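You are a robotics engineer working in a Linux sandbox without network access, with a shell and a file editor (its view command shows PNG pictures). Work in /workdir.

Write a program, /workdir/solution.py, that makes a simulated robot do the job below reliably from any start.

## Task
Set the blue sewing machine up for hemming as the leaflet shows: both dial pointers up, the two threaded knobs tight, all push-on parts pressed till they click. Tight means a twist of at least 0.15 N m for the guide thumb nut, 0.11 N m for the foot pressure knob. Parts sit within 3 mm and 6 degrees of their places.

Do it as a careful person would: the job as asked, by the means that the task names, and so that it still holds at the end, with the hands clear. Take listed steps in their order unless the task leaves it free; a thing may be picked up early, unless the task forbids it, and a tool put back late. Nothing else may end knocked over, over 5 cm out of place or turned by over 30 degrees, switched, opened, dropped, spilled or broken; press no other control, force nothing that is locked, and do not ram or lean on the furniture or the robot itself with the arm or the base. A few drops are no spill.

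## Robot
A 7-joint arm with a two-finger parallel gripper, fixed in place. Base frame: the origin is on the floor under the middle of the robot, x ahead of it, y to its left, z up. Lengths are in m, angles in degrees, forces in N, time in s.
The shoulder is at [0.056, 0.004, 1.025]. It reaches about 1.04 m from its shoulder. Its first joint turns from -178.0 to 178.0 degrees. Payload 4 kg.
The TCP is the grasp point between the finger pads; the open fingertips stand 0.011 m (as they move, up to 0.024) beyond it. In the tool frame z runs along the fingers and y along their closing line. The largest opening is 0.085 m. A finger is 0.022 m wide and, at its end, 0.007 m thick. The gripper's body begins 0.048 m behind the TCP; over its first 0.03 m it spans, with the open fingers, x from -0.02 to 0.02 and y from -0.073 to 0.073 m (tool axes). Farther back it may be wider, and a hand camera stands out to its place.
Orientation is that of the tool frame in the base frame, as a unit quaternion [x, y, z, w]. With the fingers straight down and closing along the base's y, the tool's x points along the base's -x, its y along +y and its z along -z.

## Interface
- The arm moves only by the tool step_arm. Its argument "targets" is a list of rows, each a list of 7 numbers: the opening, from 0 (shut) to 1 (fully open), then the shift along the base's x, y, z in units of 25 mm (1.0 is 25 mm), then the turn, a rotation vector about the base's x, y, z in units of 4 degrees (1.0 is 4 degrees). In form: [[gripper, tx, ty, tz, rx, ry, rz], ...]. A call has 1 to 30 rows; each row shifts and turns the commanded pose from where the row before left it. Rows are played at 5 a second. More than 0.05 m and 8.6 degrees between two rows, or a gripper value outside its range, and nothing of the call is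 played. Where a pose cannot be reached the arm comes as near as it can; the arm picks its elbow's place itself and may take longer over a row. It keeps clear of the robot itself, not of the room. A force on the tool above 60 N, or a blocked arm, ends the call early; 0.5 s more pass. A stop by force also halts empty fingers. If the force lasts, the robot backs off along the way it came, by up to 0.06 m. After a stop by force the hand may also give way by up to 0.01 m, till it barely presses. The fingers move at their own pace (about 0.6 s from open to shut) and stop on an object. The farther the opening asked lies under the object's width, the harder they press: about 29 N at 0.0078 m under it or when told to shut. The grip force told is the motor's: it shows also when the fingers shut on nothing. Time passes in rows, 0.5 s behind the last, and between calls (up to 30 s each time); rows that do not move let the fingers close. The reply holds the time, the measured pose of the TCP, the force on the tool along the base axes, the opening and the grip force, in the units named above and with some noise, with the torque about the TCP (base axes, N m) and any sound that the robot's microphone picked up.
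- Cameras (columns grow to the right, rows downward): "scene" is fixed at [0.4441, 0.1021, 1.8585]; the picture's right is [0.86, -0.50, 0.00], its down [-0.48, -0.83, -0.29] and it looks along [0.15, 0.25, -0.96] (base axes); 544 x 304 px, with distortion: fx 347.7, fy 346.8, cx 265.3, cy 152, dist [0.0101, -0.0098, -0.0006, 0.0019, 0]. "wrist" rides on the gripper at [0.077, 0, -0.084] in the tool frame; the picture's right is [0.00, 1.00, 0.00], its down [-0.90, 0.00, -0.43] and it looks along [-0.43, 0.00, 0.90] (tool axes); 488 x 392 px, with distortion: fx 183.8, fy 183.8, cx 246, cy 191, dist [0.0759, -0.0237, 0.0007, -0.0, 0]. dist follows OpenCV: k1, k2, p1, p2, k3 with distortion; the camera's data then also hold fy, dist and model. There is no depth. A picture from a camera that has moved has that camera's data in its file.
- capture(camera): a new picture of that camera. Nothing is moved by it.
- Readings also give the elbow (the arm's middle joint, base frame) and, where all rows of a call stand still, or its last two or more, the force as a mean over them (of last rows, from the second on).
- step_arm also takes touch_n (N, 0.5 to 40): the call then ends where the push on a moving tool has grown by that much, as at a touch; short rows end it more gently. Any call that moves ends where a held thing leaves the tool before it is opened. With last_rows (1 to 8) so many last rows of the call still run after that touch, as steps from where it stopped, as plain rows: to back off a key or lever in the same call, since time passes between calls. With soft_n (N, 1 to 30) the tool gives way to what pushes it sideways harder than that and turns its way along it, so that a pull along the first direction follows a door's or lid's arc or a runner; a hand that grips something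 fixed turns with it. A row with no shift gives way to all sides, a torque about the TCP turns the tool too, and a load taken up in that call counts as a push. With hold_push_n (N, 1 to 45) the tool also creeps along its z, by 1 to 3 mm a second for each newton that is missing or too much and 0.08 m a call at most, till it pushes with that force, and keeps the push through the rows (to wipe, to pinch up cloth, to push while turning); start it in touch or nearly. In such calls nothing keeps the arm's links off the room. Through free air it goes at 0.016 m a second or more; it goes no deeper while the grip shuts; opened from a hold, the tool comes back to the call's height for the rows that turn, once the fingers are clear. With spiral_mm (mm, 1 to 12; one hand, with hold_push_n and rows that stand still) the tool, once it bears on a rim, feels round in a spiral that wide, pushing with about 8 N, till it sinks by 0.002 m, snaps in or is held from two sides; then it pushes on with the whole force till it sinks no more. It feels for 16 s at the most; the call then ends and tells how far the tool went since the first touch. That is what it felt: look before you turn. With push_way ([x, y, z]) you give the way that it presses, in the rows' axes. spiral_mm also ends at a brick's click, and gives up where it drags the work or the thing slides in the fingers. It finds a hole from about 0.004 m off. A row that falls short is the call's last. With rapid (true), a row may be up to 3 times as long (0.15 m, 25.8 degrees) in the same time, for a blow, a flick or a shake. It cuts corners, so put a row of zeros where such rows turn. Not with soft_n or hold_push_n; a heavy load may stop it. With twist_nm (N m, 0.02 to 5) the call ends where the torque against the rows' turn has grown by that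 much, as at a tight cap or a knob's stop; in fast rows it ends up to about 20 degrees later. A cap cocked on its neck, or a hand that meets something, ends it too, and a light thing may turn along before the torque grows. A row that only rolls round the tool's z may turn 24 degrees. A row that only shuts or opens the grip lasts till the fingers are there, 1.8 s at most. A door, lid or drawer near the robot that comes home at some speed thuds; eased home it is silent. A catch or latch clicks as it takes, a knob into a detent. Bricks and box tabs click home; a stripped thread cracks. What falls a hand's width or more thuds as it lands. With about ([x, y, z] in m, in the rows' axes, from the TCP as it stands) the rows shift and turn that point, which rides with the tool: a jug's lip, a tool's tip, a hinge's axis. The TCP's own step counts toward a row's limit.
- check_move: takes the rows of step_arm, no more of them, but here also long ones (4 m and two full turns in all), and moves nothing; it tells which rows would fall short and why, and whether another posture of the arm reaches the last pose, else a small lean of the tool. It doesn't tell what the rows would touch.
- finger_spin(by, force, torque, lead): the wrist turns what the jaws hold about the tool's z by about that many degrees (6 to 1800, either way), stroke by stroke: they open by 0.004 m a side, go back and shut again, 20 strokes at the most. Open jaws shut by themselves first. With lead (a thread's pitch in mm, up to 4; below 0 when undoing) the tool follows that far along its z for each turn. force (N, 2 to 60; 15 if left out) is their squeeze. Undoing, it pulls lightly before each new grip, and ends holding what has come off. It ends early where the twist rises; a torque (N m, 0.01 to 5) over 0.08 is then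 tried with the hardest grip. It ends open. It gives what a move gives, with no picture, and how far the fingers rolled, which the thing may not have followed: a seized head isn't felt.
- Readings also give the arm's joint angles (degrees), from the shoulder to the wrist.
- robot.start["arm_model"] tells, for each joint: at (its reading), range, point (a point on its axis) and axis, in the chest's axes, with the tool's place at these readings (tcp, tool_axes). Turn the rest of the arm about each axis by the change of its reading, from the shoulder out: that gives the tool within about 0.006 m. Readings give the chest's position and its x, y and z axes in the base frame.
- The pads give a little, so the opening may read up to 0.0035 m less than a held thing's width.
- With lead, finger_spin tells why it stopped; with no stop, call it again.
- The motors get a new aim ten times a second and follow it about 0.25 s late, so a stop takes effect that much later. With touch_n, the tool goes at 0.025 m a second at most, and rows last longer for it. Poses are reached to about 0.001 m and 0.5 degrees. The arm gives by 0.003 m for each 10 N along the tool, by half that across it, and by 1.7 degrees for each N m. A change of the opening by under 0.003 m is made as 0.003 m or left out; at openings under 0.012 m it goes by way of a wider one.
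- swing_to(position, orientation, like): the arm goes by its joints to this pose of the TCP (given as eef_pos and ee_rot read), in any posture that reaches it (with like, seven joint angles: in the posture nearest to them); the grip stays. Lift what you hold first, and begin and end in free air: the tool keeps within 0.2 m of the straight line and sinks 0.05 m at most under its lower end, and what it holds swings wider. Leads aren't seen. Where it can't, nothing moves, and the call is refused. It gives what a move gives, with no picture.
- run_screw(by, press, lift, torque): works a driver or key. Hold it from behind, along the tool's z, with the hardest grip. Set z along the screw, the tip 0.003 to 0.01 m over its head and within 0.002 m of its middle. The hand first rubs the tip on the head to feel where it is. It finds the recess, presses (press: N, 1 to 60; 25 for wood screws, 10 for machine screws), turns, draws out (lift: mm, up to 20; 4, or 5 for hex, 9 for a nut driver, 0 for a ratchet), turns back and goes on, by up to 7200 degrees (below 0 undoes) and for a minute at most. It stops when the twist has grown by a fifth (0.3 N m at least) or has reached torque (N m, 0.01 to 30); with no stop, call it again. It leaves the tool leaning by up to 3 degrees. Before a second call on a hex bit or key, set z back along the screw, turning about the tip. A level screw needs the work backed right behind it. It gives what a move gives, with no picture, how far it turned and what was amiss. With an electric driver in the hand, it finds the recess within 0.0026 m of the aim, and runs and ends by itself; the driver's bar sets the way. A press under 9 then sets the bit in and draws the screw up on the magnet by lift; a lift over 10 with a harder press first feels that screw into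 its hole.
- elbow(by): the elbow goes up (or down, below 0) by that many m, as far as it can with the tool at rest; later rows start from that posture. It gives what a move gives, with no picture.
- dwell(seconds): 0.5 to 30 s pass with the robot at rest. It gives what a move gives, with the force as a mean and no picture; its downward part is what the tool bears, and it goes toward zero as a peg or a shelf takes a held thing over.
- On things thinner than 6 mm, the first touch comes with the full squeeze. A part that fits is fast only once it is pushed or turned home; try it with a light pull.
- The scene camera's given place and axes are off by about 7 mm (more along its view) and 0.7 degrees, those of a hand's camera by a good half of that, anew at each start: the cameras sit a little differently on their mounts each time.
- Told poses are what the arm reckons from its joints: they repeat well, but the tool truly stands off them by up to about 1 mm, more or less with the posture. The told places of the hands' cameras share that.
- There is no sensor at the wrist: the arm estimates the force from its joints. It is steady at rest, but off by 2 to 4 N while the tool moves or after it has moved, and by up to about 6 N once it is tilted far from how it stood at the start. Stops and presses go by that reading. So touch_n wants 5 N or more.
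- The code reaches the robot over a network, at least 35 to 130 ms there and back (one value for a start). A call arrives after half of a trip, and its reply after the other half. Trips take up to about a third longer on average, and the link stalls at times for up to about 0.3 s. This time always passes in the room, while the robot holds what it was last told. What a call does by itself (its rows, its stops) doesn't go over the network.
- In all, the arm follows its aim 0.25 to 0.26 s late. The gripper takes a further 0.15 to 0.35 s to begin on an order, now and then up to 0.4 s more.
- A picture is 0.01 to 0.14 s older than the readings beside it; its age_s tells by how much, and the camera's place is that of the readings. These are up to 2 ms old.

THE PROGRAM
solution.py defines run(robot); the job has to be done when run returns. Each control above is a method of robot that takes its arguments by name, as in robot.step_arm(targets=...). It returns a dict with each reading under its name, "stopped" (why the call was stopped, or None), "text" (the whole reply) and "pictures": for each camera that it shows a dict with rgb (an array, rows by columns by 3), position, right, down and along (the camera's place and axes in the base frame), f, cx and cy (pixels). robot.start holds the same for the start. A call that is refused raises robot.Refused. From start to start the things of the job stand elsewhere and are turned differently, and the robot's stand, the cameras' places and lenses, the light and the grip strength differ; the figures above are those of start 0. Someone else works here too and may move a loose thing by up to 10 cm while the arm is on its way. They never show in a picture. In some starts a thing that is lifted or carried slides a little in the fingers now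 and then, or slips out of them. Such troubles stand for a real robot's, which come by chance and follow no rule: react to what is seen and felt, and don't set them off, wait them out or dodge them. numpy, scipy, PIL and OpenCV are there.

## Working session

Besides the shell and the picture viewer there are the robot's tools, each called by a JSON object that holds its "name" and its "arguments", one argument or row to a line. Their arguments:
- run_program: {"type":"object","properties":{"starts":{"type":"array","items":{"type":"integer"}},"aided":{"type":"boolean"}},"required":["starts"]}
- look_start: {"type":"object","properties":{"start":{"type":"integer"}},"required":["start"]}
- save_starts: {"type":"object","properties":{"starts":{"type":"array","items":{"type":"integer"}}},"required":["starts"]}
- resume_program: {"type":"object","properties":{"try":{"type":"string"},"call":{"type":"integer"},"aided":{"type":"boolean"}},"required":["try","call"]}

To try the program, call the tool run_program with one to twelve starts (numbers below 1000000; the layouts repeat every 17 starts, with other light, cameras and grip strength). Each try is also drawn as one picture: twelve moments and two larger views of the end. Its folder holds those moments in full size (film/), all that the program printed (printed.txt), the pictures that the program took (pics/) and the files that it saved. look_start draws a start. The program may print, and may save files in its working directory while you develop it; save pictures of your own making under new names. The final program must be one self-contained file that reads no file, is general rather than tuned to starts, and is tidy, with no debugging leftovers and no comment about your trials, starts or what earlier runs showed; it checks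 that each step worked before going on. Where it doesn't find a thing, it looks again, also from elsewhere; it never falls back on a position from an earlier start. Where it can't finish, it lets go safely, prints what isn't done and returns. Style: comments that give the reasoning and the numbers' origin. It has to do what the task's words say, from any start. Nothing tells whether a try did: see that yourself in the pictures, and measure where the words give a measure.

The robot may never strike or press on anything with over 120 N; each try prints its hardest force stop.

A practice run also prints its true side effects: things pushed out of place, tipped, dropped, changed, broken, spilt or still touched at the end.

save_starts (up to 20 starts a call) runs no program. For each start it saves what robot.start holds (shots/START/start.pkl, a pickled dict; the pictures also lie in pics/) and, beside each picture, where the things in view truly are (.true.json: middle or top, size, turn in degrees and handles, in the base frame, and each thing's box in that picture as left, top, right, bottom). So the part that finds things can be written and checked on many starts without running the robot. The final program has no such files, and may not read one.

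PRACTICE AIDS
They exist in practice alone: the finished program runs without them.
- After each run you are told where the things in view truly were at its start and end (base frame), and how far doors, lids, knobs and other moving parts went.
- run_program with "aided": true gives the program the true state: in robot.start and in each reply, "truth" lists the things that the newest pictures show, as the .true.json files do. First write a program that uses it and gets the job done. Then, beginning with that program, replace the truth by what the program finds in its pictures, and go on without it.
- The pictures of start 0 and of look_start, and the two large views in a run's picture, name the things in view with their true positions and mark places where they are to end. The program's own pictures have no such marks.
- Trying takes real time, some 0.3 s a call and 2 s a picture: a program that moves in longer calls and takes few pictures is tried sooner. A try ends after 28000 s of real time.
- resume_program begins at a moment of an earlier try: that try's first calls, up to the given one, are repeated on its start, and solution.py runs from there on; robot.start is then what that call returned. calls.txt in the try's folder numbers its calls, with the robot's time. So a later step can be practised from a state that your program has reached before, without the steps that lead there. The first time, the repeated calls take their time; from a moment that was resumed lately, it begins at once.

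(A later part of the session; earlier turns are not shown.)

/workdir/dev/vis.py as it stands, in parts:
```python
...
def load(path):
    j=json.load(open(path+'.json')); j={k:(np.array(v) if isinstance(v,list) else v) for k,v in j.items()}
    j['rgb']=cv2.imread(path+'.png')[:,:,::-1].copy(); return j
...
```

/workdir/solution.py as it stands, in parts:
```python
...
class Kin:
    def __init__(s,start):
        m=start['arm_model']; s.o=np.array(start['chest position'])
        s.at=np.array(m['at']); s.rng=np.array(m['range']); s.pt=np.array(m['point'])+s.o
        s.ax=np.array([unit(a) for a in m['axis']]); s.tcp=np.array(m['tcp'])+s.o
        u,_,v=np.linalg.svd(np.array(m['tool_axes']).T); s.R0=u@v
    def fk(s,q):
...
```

View /workdir/v/a.png

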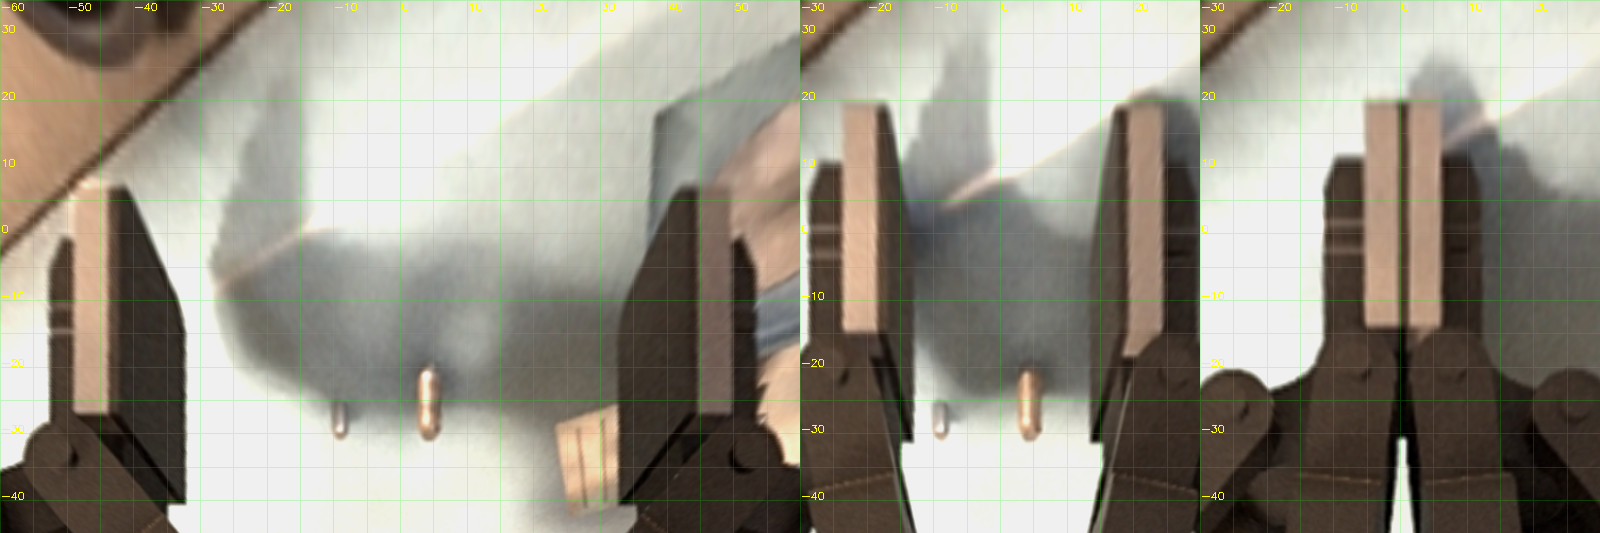

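```bash
cd /workdir; mkdir -p src; cat > src/a_geometry.py <<'EOF'
"""Set the blue sewing machine up for hemming, in the order of its leaflet.

The machine is found in the scene picture and measured with the wrist camera,
whose seat on the hand is calibrated on the way. Each part is then looked at
from close by, gripped, measured again in the fingers, fitted and checked.

Lengths are in m and angles in degrees; poses are 4 x 4 matrices in the base
frame. The sizes of the machine, the parts and the hand were measured in
calibrated pictures.
"""
import time
from dataclasses import dataclass, replace

import cv2
import numpy as np
from scipy.optimize import least_squares
from scipy.sparse.csgraph import dijkstra
from scipy.spatial.transform import Rotation

X, Y, Z = np.eye(3)
TABLE = 0.74  # height of the table top, level with the foot of the arm


class Trouble(Exception):
    """A step did not work; it may be tried again."""


# ----------------------------------------------------------------- geometry

def unit(v):
    v = np.asarray(v, float)
    return v / np.maximum(np.linalg.norm(v, axis=-1, keepdims=True), 1e-12)


def shift(offset):
    offset = np.asarray(offset, float)
    pose = np.tile(np.eye(4), offset.shape[:-1] + (1, 1))
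    pose[..., :3, 3] = offset
    return pose


def turn(axis, degrees):
    """Rotation about an axis; an array of angles gives an array of poses."""
    angle = np.radians(degrees)[..., None, None]
    skew = np.zeros((4, 4))
    skew[:3, :3] = np.cross(np.eye(3), unit(axis))
    return np.eye(4) + np.sin(angle) * skew + (1 - np.cos(angle)) * (skew @ skew)


def nudge(change):
    """The pose for a shift and a rotation vector (radians), six numbers."""
    pose = shift(change[:3])
    pose[:3, :3] = Rotation.from_rotvec(change[3:6]).as_matrix()
    return pose


def apply(pose, points):
    points = np.asarray(points, float)
    moved = points @ np.swapaxes(pose[..., :3, :3], -1, -2)
    return moved + (pose[..., None, :3, 3] if pose.ndim > 2 and points.ndim > 1
                    else pose[..., :3, 3])


def inverse(pose):
    return np.linalg.inv(pose)


def flat_pose(x, y, z, yaw=0.0):
    return shift([x, y, z]) @ turn(Z, yaw)


def heading(vector):
    return np.degrees(np.arctan2(vector[..., 1], vector[..., 0]))


def wrap(degrees):
    return (degrees + 180) % 360 - 180


def angle_between(a, b):
    return np.degrees(np.arccos(np.clip(np.sum(unit(a) * unit(b), -1), -1, 1)))


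def pointing_down(azimuth, lean):
    """The hand pointing down with its camera towards `azimuth`. It leans about
    the closing line, its back towards the camera's side if `lean` is above 0."""
    return turn(Z, azimuth) @ turn(Y, lean) @ turn(X, 180.0)


@dataclass
class Solid:
    """An upright box; `rounding` of its upright edges makes it a cylinder."""
    frame: np.ndarray
    half: np.ndarray
    rounding: float = 0.0

    def distance(self, points):
        beyond = np.abs((points - self.frame[:3, 3]) @ self.frame[:3, :3]) - self.half
        x, y, z = beyond[..., 0] + self.rounding, beyond[..., 1] + self.rounding, beyond[..., 2]
        side = (np.hypot(np.maximum(x, 0), np.maximum(y, 0))
                + np.minimum(np.maximum(x, y), 0) - self.rounding)
        return (np.hypot(np.maximum(side, 0), np.maximum(z, 0))
                + np.minimum(np.maximum(side, z), 0))

    def placed(self, pose):
        return Solid(pose @ self.frame, self.half, self.rounding)

    def points(self, step=0.012):
        """A grid of points that fills the solid out to its surface."""
        ticks = [np.linspace(-h, h, int(np.ceil(2 * h / step)) + 1) for h in self.half]
        grid = np.stack(np.meshgrid(*ticks), -1).reshape(-1, 3)
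        if self.rounding:
            radius = np.maximum(np.hypot(grid[:, 0], grid[:, 1]), self.rounding)
            grid[:, :2] *= (self.rounding / radius)[:, None]
        return apply(self.frame, grid)


def box(x, y, z):
    """A box from its (low, high) limits along each axis."""
    limits = np.sort(np.array([x, y, z], float))
    return Solid(shift(limits.mean(1)), (limits[:, 1] - limits[:, 0]) / 2)


def cylinder(radius, z, x=0.0, y=0.0):
    return Solid(shift([x, y, np.mean(z)]), np.array([radius, radius, (z[1] - z[0]) / 2]), radius)


def distance_to(solids, points):
    """Signed distance of each point from the nearest solid, up to 0.1 m."""
    nearest = np.full(points.shape[:-1], 0.1)
    cloud = points.reshape(-1, 3)
    middle = (cloud.max(0) + cloud.min(0)) / 2
    spread = np.linalg.norm(cloud.max(0) - middle)
    for solid in solids:
        if solid.distance(middle) < spread + 0.1:
            nearest = np.minimum(nearest, solid.distance(points))
    return nearest


# ------------------------------------------------------------- hand and arm

OPEN = 0.085
FINGER_HALF = 0.011
CAMERA = shift([0.077, 0, -0.084]) @ turn(Y, -25.5) @ turn(Z, 90.0)


def fingertip(gap):
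    """How far the fingertips stand beyond the TCP. They ride on 57 mm links,
    which gives the stated 11 mm when open and 24 mm when shut."""
    swing = np.arcsin(gap / 2 / 0.0571 - 0.096)
    return 0.011 + 0.0571 * (np.cos(swing) - 0.7627)


def fingers(gap):
    tip, inner = fingertip(gap), gap / 2
    return [box(x, (side * inner, side * (inner + thick)), z)
            for side in (-1, 1)
            for x, thick, z in (((-FINGER_HALF, FINGER_HALF), 0.007, (tip - 0.01, tip)),
                                ((-FINGER_HALF, FINGER_HALF), 0.012, (tip - 0.042, tip - 0.01)))]


def hand_body(gap):
    """The finger links, the gripper's body and the camera with its bracket."""
    tip, inner = fingertip(gap), gap / 2
    elbow = 0.061 + 0.012 * gap / OPEN
    knuckle = inner + 0.028
    links = [box((-0.018, 0.018), (side * min(inner, 0.02 if k else 1), side * out), z)
             for side in (-1, 1)
             for k, (out, z) in enumerate((
                 (knuckle, (tip - 0.058, tip - 0.042)),
                 ((knuckle + elbow) / 2 + 0.004, (tip - 0.076, tip - 0.058)),
                 (elbow, (tip - 0.102, tip - 0.076))))]
    return links + [box((-0.02, 0.02), (-0.025, 0.025), (-0.1, -0.048)),
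                    cylinder(0.038, (-0.17, -0.098)),
                    box((-0.056, -0.036), (-0.014, 0.014), (-0.12, -0.083)),
                    box((0.05, 0.097), (-0.014, 0.014), (-0.118, -0.083)),
                    box((0.036, 0.077), (-0.046, 0.046), (-0.172, -0.135))]


def cloud(solids, step=0.012):
    return np.vstack([solid.points(step) for solid in solids])


class Kinematics:
    """The arm from robot.start["arm_model"]: shoulder and wrist are nearly ball joints."""

    SWIVELS = np.arange(-60.0, 61.0, 10.0)

    def __init__(self, start):
        model, chest = start["arm_model"], np.array(start["chest position"])
        self.at, self.range = np.array(model["at"]), np.array(model["range"])
        self.points, self.axes = np.array(model["point"]) + chest, unit(model["axis"])
        self.tool = shift(np.array(model["tcp"]) + chest)
        self.tool[:3, :3] = Rotation.from_matrix(np.array(model["tool_axes"]).T).as_matrix()
        self.shoulder = np.array([*self.points[0, :2], self.points[1, 2]])
        chain = [self.points[1], self.points[3], self.points[5], self.tool[:3, 3]]
        self.upper, self.fore, self.hand = np.linalg.norm(np.diff(chain, axis=0), axis=1)

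    def forward(self, q):
        """Tool poses, joint points and joint axes for postures (n x 7)."""
        pose = np.tile(np.eye(4), (len(q), 1, 1))
        points, axes = [], []
        for joint, (point, axis) in enumerate(zip(self.points, self.axes)):
            points.append(apply(pose, point))
            axes.append(pose[:, :3, :3] @ axis)
            pose = pose @ shift(point) @ turn(axis, q[:, joint] - self.at[joint]) @ shift(-point)
        return pose @ self.tool, np.stack(points, 1), np.stack(axes, 1)

    def refine(self, q, targets, rounds=8):
        """Postures near q that come as close to the target poses as the joints allow."""
        for _ in range(rounds):
            tool, points, axes = self.forward(q)
            spin = Rotation.from_matrix(targets[:, :3, :3] @ np.swapaxes(tool[:, :3, :3], 1, 2))
            error = np.hstack([targets[:, :3, 3] - tool[:, :3, 3], 0.3 * spin.as_rotvec()])
            rates = np.concatenate([np.cross(axes, tool[:, None, :3, 3] - points), 0.3 * axes], 2)
            normal = np.swapaxes(rates, 1, 2) @ rates + 2e-4 * np.eye(6)
            change = np.degrees(rates @ np.linalg.solve(normal, error[..., None]))[..., 0]
            change /= np.maximum(1, np.abs(change).max(1, keepdims=True) / 15)
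            q = np.clip(q + change, self.range[:, 0] + 2, self.range[:, 1] - 2)
        return q

    def postures(self, targets):
        """Elbow-up postures for poses (n x 4 x 4) with their costs, in closed form:
        one for each swivel of the elbow and each side to which the wrist can bend."""
        span = targets[:, :3, 3] - self.hand * targets[:, :3, 2] - self.shoulder
        reach, along = np.linalg.norm(span, axis=1)[:, None], unit(span)
        bend = (reach ** 2 - self.upper ** 2 - self.fore ** 2) / (2 * self.upper * self.fore)
        rise = (reach ** 2 + self.upper ** 2 - self.fore ** 2) / (2 * self.upper * reach)
        rise = np.arccos(np.clip(rise, -1, 1))[..., None]
        side = unit(np.cross(Z, along))
        swivel = np.radians(self.SWIVELS)[None, :, None]
        out = np.cos(swivel) * np.cross(along, side)[:, None] + np.sin(swivel) * side[:, None]
        upper = np.cos(rise) * along[:, None] + np.sin(rise) * out
        q1, q2 = heading(upper), angle_between(upper, Z)
        frame = turn(Z, q1) @ turn(Y, q2)
        q3 = -heading(np.einsum("nsi,nsij->nsj", span[:, None] - self.upper * upper,
                                frame[..., :3, :3]))
        q4 = np.degrees(np.arccos(np.clip(bend, -1, 1))) + 0 * q3
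        frame = frame @ turn(Z, -q3) @ turn(Y, q4)
        wrist = np.swapaxes(frame[..., :3, :3], -1, -2) @ (targets @ turn(Z, 180.0))[:, None, :3, :3]
        q5, q6 = -heading(wrist[..., :, 2]), angle_between(wrist[..., :, 2], Z)
        q7 = wrap(heading(wrist[..., 2, :]) + 180)
        q = np.concatenate([np.stack([q1, q2, q3, q4, q5, q6, q7], -1),
                            np.stack([q1, q2, q3, q4, wrap(q5 + 180), -q6, wrap(q7 + 180)], -1)], 1)
        # Near the stretched elbow and the straight wrist small moves need big joint turns.
        margin = np.minimum(q - self.range[:, 0], self.range[:, 1] - q)
        margin[..., 3] = np.minimum(margin[..., 3], q[..., 3] - 12)
        margin[..., 5] = np.minimum(margin[..., 5], np.abs(q[..., 5]) - 5)
        cost = ((np.maximum(0, 1 - margin / 20) ** 2).sum(-1) * 2
                + (np.tile(self.SWIVELS, 2) / 50) ** 2 + (q[..., 5] < 0))
        # The scene camera's pole stands behind the shoulder.
        usable = (margin.min(-1) > 4) & (np.abs(q[..., 0]) < 125) & (np.abs(q[..., 2]) < 100)
        return q, np.where(usable, cost, np.inf)

    def link_clearance(self, solids, q):
        """Room between the arm's links (radius up to 50 mm) and the solids."""
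        points = self.forward(q)[1]
        share = np.linspace(0, 1, 7)[None, :, None]
        spine = np.concatenate([points[:, a, None] * (1 - share) + points[:, b, None] * share
                                for a, b in ((2, 3), (3, 5), (5, 6))], 1)
        return distance_to(solids, spine).min(1) - 0.05
EOF
cat > src/c_motion.py <<'EOF'


# ------------------------------------------------------------------- motion

class Motion:
    """Moves the arm among known solids and keeps its latest readings."""

    def __init__(self, robot):
        self.robot = robot
        self.reading = robot.start
        self.arm = Kinematics(robot.start)
        self.opening = OPEN  # the opening that is asked for
        self.load = []  # solids of the held part, in the tool frame
        self.heard = ""

    @property
    def tool(self):
        pose = shift(self.reading["eef_pos"])
        pose[:3, :3] = Rotation.from_quat(self.reading["ee_rot"]).as_matrix()
        return pose

    @property
    def joints(self):
        return np.array(self.reading["joint angles"])

    @property
    def gap(self):
        return self.reading["finger_gap"]

    @property
    def force(self):
        return np.array(self.reading["wrist_force"])

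    def call(self, control, **arguments):
        self.reading = getattr(self.robot, control)(**arguments)
        self.heard += self.reading["text"]
        return self.reading["stopped"]

    def play(self, rows, **options):
        """Play rows of (shift in m, rotation vector in degrees); tells why they stopped."""
        targets = [[self.opening / OPEN, *map(float, row[:3] / 0.025), *map(float, row[3:] / 4)]
                   for row in rows]
        for first in range(0, len(targets), 30):
            stopped = self.call("step_arm", targets=targets[first:first + 30], **options)
            if stopped:
                return stopped
        return None

    def rest(self, rows=1, **options):
        return self.play(np.zeros((rows, 6)), **options)

    def grip(self, opening):
        self.opening = float(np.clip(opening, 0, OPEN))
        self.rest()

    def straight(self, target, stride=0.02, **options):
        """Go to a pose in a straight line, `stride` m a row."""
        tool = self.tool
        spin = Rotation.from_matrix(target[:3, :3] @ tool[:3, :3].T).as_rotvec(degrees=True)
        way = np.r_[target[:3, 3] - tool[:3, 3], spin]
        count = int(max(np.linalg.norm(way[:3]) / stride, np.linalg.norm(spin) / 8)) + 1
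        return self.play(np.tile(way / count, (count, 1)), **options)

    def reach(self, target, stride=0.02):
        """A straight move through free air that has to arrive."""
        if self.straight(target, stride):
            raise Trouble("the hand met something on its way")
        if np.linalg.norm(self.tool[:3, 3] - target[:3, 3]) > 0.0004:
            self.straight(target, stride)
        if np.linalg.norm(self.tool[:3, 3] - target[:3, 3]) > 0.003:
            raise Trouble("the hand fell short of its pose")

    def clearance(self, solids, q, points):
        tools = self.arm.forward(q)[0]
        return np.minimum(distance_to(solids, apply(tools, points)).min(1),
                          self.arm.link_clearance(solids, q))

    def rate(self, solids, ways):
        """The best posture and its cost for each way (n x k poses, joined by straight moves)."""
        q, cost = self.arm.postures(ways.reshape(-1, 4, 4))
        q, cost = q.reshape(*ways.shape[:2], -1, 7), cost.reshape(*ways.shape[:2], -1).max(1)
        cost[np.ptp(q, axis=1).max(-1) > 100] = np.inf  # a joint would pass through its end
        for _ in range(4):
            best = cost.argmin(1)
            chosen = q[np.arange(len(q)), :, best]
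            room = self.arm.link_clearance(solids, chosen.reshape(-1, 7)).reshape(len(q), -1).min(1)
            costs = np.where(room > 0.015, cost.min(1), np.inf)
            cost[room <= 0.015, best[room <= 0.015]] = np.inf
        return chosen[:, 0], costs

    def route(self, solids, goal):
        """Postures that lead to the goal by free joint moves, over things where need be."""
        ends = np.array([self.joints, goal])
        tools = self.arm.forward(ends)[0]
        nodes, raised = [ends], ends
        for lift in (0.06, 0.13, 0.2, 0.28, 0.36):
            raised = self.arm.refine(raised, shift(lift * Z) @ tools)
            nodes.append(raised)
        # High over the table's near edge the wrist can turn freely.
        nodes.append([[heading(tool[:3, 3] - self.arm.shoulder), 12, 0, 72, 0, 85, end[6]]
                      for tool in tools for end in ends])
        nodes = np.vstack(nodes)
        points = cloud(fingers(self.gap) + hand_body(self.gap) + self.load, 0.016)
        room = self.clearance(solids, ends, points)
        length = np.linalg.norm((nodes[:, None] - nodes) * [1, 1, 1, 1, 0.6, 0.6, 0.4], axis=2) + 15
        checked = set()
        while True:
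            total, before = dijkstra(length, indices=0, return_predecessors=True)
            if not np.isfinite(total[1]):
                raise Trouble("no free way for the arm")
            path = [1]
            while path[0]:
                path.insert(0, before[path[0]])
            unchecked = [leg for leg in zip(path, path[1:]) if leg not in checked]
            if not unchecked:
                return nodes[path]
            a, b = unchecked[0]
            checked.add((a, b))
            share = np.linspace(0, 1, int(length[a, b] / 2.5))[:, None]
            q = nodes[a] + share * (nodes[b] - nodes[a])
            # 25 mm of room, or near an end of the way nearly what that end has.
            away = np.linalg.norm(self.arm.forward(q)[0][:, None, :3, 3] - tools[:, :3, 3], axis=2)
            needed = np.minimum((0.7 * room - 0.002 + 0.05 * away).min(1), 0.025)
            if (self.clearance(solids, q, points) < needed).any():
                length[a, b] = length[b, a] = np.inf

    def travel(self, solids, target, posture):
        """Go to a pose in the given posture, in swings short enough to keep to the route."""
        goal = self.arm.refine(posture[None], target[None])[0]
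        path = self.route(solids, goal)
        for a, b in zip(path, path[1:]):
            for q in self.swings(a, b):
                pose = target if np.allclose(q, goal) else self.arm.forward(q[None])[0][0]
                try:
                    stopped = self.call(
                        "swing_to", position=pose[:3, 3].tolist(), like=q.tolist(),
                        orientation=Rotation.from_matrix(pose[:3, :3]).as_quat().tolist())
                except self.robot.Refused as refusal:
                    raise Trouble(f"the arm cannot swing there ({refusal})") from None
                if stopped:
                    raise Trouble("the arm met something on its way")

    def swings(self, a, b):
        """Split a joint move until each piece is within what swing_to accepts."""
        share = np.linspace(0, 1, 9)[:, None]
        track = self.arm.forward(a + share * (b - a))[0][:, :3, 3]
        bulge = np.linalg.norm(track - track[0] - share * (track[-1] - track[0]), axis=1).max()
        if bulge < 0.12 and track[:, 2].min() > track[[0, -1], 2].min() - 0.03:
            return [b]
        return self.swings(a, (a + b) / 2) + self.swings((a + b) / 2, b)
EOF
cat > src/b_model.py <<'EOF'


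# -------------------------------------------------------------- the machine
# Its frame: on the table under the middle of the black patch on top,
# x towards the handwheel, y towards the leaflet.

BED, TOP = 0.055, 0.205
FRONT, RIGHT = -0.0432, 0.108  # the faces of the column
WELL, WELL_RIM = (-0.1425, -0.0785), 0.051
STUD, GUIDE_PIN = (-0.0705, -0.081), (-0.0435, -0.081)
KNOB_STUD = (-0.1425, -0.003)
COVER_HOLES = (-0.092, -0.045, 0.023, 0.088)
DIAL_X, UPPER_SHAFT, LOWER_SHAFT = 0.0755, 0.165, 0.0975

MACHINE = [
    box((-0.189, 0.113), (-0.123, 0.05), (0, BED)),
    box((-0.21, 0.134), (-0.05, -0.025), (0, 0.008)),  # the lugs that bolt it down
    box((-0.169, -0.113), (FRONT, 0.034), (0.085, TOP)),  # head
    box((-0.153, -0.132), (-0.034, 0.005), (BED, 0.085)),  # presser foot
    box((-0.113, 0.042), (-0.034, 0.034), (0.135, TOP)),  # arm
    box((0.042, RIGHT), (FRONT, 0.037), (BED, TOP)),  # column
]
FITTINGS = [
    box((-0.021, -0.003), (0.034, 0.048), (0.15, 0.274)),  # thread hook
    box((RIGHT, 0.131), (-0.009, 0.001), (UPPER_SHAFT - 0.005, UPPER_SHAFT + 0.005)),
    cylinder(0.004, (BED, 0.071), *STUD),
    cylinder(0.004, (TOP, 0.216), *KNOB_STUD),
    *(cylinder(0.006, (TOP, top), x) for x, top in zip(COVER_HOLES, (0.217, 0.225, 0.217, 0.231))),
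    *(box((DIAL_X - 0.004, DIAL_X + 0.004), (-0.058, FRONT), (z - 0.004, z + 0.004))
      for z in (UPPER_SHAFT, LOWER_SHAFT)),
]
# The leaflet's stand and the wall, with the play in where they stand.
FURNITURE = [
    box((-0.35, 0.15), (0.192, 0.6), (0.16, 0.2)),
    box((-0.35, -0.27), (0.2, 0.6), (0, 0.2)),
    box((0.06, 0.15), (0.2, 0.6), (0, 0.2)),
    *(box((-0.33, 0.13), (0.215 + 0.04 * k, 0.6), (0.2, 0.26 + 0.06 * k)) for k in range(5)),
    box((-1.0, 1.0), (0.42, 0.8), (0, 1.2)),
]
EOF
cat > src/d_vision.py <<'EOF'


# ------------------------------------------------------------------- vision

class View:
    """A picture with its camera; `mount` corrects the camera's told pose."""

    def __init__(self, picture, gap=None):
        self.rgb = picture["rgb"].astype(np.float32)
        self.told = shift(picture["position"])
        axes = np.array([picture["right"], picture["down"], picture["along"]]).T
        self.told[:3, :3] = Rotation.from_matrix(axes).as_matrix()
        self.focal = np.array([picture["f"], picture.get("fy", picture["f"])])
        self.centre = np.array([picture["cx"], picture["cy"]])
        self.dist = np.array(picture.get("dist", np.zeros(5)))
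        self.gap = gap
        self.seat(np.eye(4))

    def seat(self, mount):
        self.pose = self.told @ mount
        self.eye = self.pose[:3, 3]

    @property
    def tool(self):
        return self.told @ inverse(CAMERA)

    def project(self, points):
        """Pixels of base-frame points; those behind or far beside land outside."""
        local = (points - self.eye) @ self.pose[:3, :3]
        flat = local[..., :2] / np.maximum(local[..., 2:], 1e-3)
        r2 = np.minimum((flat ** 2).sum(-1, keepdims=True), 3.0)
        k1, k2, p1, p2, k3 = self.dist
        cross = 2 * flat[..., :1] * flat[..., 1:]
        bent = (flat * (1 + r2 * (k1 + r2 * (k2 + r2 * k3)))
                + cross * [p1, p2] + (r2 + 2 * np.minimum(flat ** 2, 3.0)) * [p2, p1])
        return bent * self.focal + self.centre

    def sample(self, pixels, image=None, method=cv2.INTER_LINEAR):
        grid = np.clip(pixels, -99, 9999).reshape(len(pixels), -1, 2).astype(np.float32)
        values = cv2.remap(self.rgb if image is None else image, grid, None, method)
        return values.reshape(pixels.shape[:-1] + values.shape[2:])
EOF
cat > dev/survey0.py <<'EOF'

import pickle
def rough_machine(view, centre, half, res):
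    n=int(2*half/res); g=(np.arange(n)-n//2)*res
    P=np.stack([*np.meshgrid(g+centre[0],g+centre[1]),np.full((n,n),TABLE+TOP)],-1)
    im=view.sample(view.project(P)); L=np.log(im+10)
    lum=L.mean(2); blue=np.clip((L[...,2]-L[...,0]+0.17)/0.12,0,1)*np.clip((0.22-L[...,1]+L[...,2])/0.08,0,1)*(im.sum(2)>150)
    k=int(0.18/res); g=(np.arange(2*k+1)-k)*res; XX,YY=np.meshgrid(g,g); best=[]
    for a in range(0,360,3):
        x=XX*np.cos(np.radians(a))+YY*np.sin(np.radians(a)); y=-XX*np.sin(np.radians(a))+YY*np.cos(np.radians(a))
        dark=(abs(x)<0.1)&(abs(y)<0.019); fr=(x>-0.165)&(x<0.11)&(abs(y)<0.032)&~((abs(x)<0.105)&(abs(y)<0.024))
        dark=(dark/dark.sum()).astype(np.float32); fr=(fr/fr.sum()).astype(np.float32)
        s=np.clip(cv2.filter2D(lum,-1,fr-dark),0,1.5)*np.clip(cv2.filter2D(blue,-1,fr-dark*0.5),0,1)
        j,i=np.unravel_index(np.argmax(s),s.shape); best.append((s[j,i],*P[j,i,:2],a))
    return max(best)
def run(robot):
    m=Motion(robot); log=[]
    def cap(tag,cam='wrist'):
        time.sleep(0.3); r=robot.capture(camera=cam)
        log.append(dict(tag=tag,pic=r['pictures'][cam],reading={k:v for k,v in m.reading.items() if k!='pictures'},truth=r.get('truth')))
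        return View(r['pictures'][cam],m.gap)
    e=np.array(robot.start['eef_pos'])
    k=int(np.argmin([np.linalg.norm(e-x) for x in EEF])); M=flat_pose(*POSES[k][:2],TABLE,POSES[k][2])
    solids=[s.placed(M) for s in MACHINE+FITTINGS+FURNITURE]+[box((-1,2),(-2,2),(0,TABLE+0.1))]
    pts=cloud(fingers(OPEN)+hand_body(OPEN),0.016)
    def look(eye,heights,azs,leans,tag):
        opts=[(h,a,l) for h in heights for a in azs for l in leans]
        T=np.array([M@pointing_down(a,l) for h,a,l in opts])
        T[:,:3,3]=np.array([apply(M,[*eye,h]) for h,a,l in opts])-T[:,:3,:3]@CAMERA[:3,3]
        q,c=m.rate(solids,T[:,None]); o=np.array(opts)
        c=c+(o[:,0]-heights[0])*15+((o[:,2]-leans[0])/20)**2+(wrap(o[:,1]-azs[0])/45)**2
        c[distance_to(solids,apply(T,pts)).min(1)<0.035]=np.inf
        i=int(c.argmin())
        if not np.isfinite(c[i]): print(tag,'none'); return
        t=time.process_time()
        try: m.travel(solids,T[i],q[i])
        except Trouble as e: print(tag,opts[i],e,q[i].round()); return
        print(tag,opts[i],round(c[i],1),np.abs(q[i]-m.joints).max().round(1),m.reading['time_s'],round(time.process_time()-t,1))
        cap(tag)
    H=(0.27,0.31,0.35,0.39,0.43,0.47); A=lambda a:[a+d for d in (0,-20,20,-40,40,-60,60)]; L=(-15,-25,-35,-45,-5)
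    look((-0.03,-0.08),H[3:],A(90),L,'m')
    for g in (0.0,OPEN):
        m.grip(g); cap('g')
    for eye in ((-0.16,-0.2),(-0.38,-0.2),(-0.4,0.0),(-0.3,0.13),(-0.1,0.12),(0.08,0.12),(0.27,0.12),(0.24,-0.04),(0.26,-0.22),(0.05,-0.21)):
        look(eye,H,A(90),L,'s')
    look((0.05,-0.1),H,A(180),(0,-10,10,-20),'c'); look((-0.12,-0.12),H,A(-60),(0,-10,10,20),'c'); look((-0.15,-0.06),H,A(0),(0,-10,10,-20),'c')
    for g in (0.04,0.0): m.grip(g); cap('g')
    cap('scene','scene')
    pickle.dump(dict(log=log,layout=k,start=robot.start),open('log.pkl','wb'))
EOF
cat > dev/build.sh <<'EOF'
#!/bin/bash
# build.sh [dev tail]: concatenates src/*.py (+ a dev tail) into solution.py
cd /workdir; cat src/*.py > solution.py
if [ -n "$1" ]; then
python3 - >> solution.py <<'PY'
import numpy as np,pickle
print('\nPOSES=',np.load('dev/poses.npy')[:,1:].round(4).tolist())
print('EEF=',[pickle.load(open(f'shots/{i}/start.pkl','rb'))['eef_pos'] for i in range(17)])
s=pickle.load(open('shots/1/start.pkl','rb')); print('MODEL=',{k:s[k] for k in ('arm_model','chest position')})
PY
cat "$@" >> solution.py; fi
EOF
chmod +x dev/build.sh; dev/build.sh dev/survey0.py; python3 -c "
from solution import *
np.set_printoptions(suppress=True,precision=3)
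k=Kinematics(MODEL); q=np.array([[30,40,20,70,-30,60,100.],[-20,30,-30,100,80,-50,-120]]); T=k.forward(q)[0]
Q,c=k.postures(T)
for i in range(2):
    j=np.abs(Q[i]-q[i]).max(1).argmin(); print(Q[i,j],c[i,j],k.forward(Q[i,j][None])[0][0,:3,3]-T[i,:3,3])
print(CAMERA,len(cloud(fingers(OPEN)+hand_body(OPEN),0.016)),len(cloud(fingers(OPEN)+hand_body(OPEN))))
"
```

```text
[ 27.263  40.029  14.539  69.433 -25.916  58.808  97.339] 0.04000000000000001 [ 0.002  0.002 -0.002]
[ -25.081   30.789  -37.945  100.843   81.237  -46.099 -119.049] 1.1600000000000001 [-0.007  0.001  0.004]
[[ 0.    -0.903 -0.431  0.077]
 [ 1.     0.     0.     0.   ]
 [ 0.    -0.431  0.903 -0.084]
 [ 0.     0.     0.     1.   ]] 860 1585
```

{"name": "run_program", "arguments": {
  "starts": [0],
  "aided": true
}}

```text
start 0: the program ran to its end; ended at 75 s after 43 calls; force stops 0; side effects: none; picture: runs/012_start0/film.png
truly, at the start (base frame, m): bobbin case middle [0.5, 0.193, 0.747], turned -52.0 degrees; wound bobbin middle [0.316, 0.232, 0.746], turned -114.0 degrees; hem guide middle [0.282, 0.324, 0.748], turned -43.0 degrees; top cover middle [0.442, 0.152, 0.746], turned -45.0 degrees; spool felt middle [0.361, 0.395, 0.754], turned -45.0 degrees; hemming thread spool middle [0.757, 0.159, 0.768], turned -158.0 degrees; bare steel bobbin middle [0.621, 0.072, 0.746], turned 153.0 degrees; bobbin cover middle [0.314, 0.442, 0.758], turned -45.0 degrees; guide thumb nut middle [0.614, 0.414, 0.745], turned -27.0 degrees; stitch dial middle [0.649, 0.008, 0.749], turned -11.0 degrees; length dial middle [0.703, 0.099, 0.749], turned -109.0 degrees; small handwheel middle [0.825, 0.207, 0.751], turned 77.0 degrees; foot pressure knob middle [0.366, 0.284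, 0.749], turned -101.0 degrees; thread guide post middle [0.356, 0.491, 0.766], turned -45.0 degrees; tension wheel middle [0.35, 0.156, 0.747], turned 55.0 degrees; spool pin middle [0.406, 0.442, 0.791], turned -45.0 degrees
truly, at the end (base frame, m): bobbin case middle [0.5, 0.193, 0.747], turned -52.0 degrees; wound bobbin middle [0.316, 0.232, 0.746], turned -114.0 degrees; hem guide middle [0.282, 0.324, 0.748], turned -43.0 degrees; top cover middle [0.442, 0.152, 0.746], turned -45.0 degrees; spool felt middle [0.361, 0.395, 0.754], turned -45.0 degrees; hemming thread spool middle [0.757, 0.159, 0.768], turned -158.0 degrees; bare steel bobbin middle [0.621, 0.072, 0.746], turned 153.0 degrees; bobbin cover middle [0.314, 0.442, 0.758], turned -45.0 degrees; stitch dial middle [0.649, 0.008, 0.749], turned -11.0 degrees; length dial middle [0.703, 0.099, 0.749], turned -109.0 degrees; small handwheel middle [0.825, 0.207, 0.751], turned 77.0 degrees; foot pressure knob middle [0.366, 0.284, 0.749], turned -101.0 degrees; tension wheel middle [0.35, 0.156, 0.747], turned 55.0 degrees; spool pin middle [0.406, 0.442, 0.791], turned -45.0 degrees; spool cap middle [0.704, 0.391, 0.747], turned 150.0 degrees; pin rack middle [0.353, 0.438, 0.749], turned -45.0 degrees
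m (0.39, 90, -15) 0.0 1.3 10.2 0.1
s (0.27, 90, -15) 0.2 2.6 17.2 0.0
s (0.27, 90, -15) 0.0 1.2 21.6 0.1
s (0.27, 90, -15) 0.0 0.6 24.5 0.1
s (0.27, 90, -15) 0.0 0.9 27.1 0.1
s (0.35, 70, -5) 1.6 0.1 30.9 0.1
s (0.39, 70, -25) 2.2 1.4 36.5 0.1
s (0.27, 70, -25) 0.5 2.0 39.0 0.1
s (0.27, 90, -15) 0.0 0.9 42.2 0.1
s (0.27, 90, -15) 0.0 0.8 44.6 0.1
s (0.27, 90, -15) 0.0 3.2 47.5 0.1
c (0.27, 160, 10) 0.4 0.6 50.9 0.1
c (0.35, -60, 0) 1.2 1.8 65.9 0.2
c (0.27, 0, 0) 0.0 0.3 71.2 0.1
```

```bash
cd /workdir; ls runs | tail -1; ls runs/$(ls runs | tail -1)
```

```text
012_start0
calls.txt
film
film.png
log.pkl
pics
printed.txt
solution.py
```

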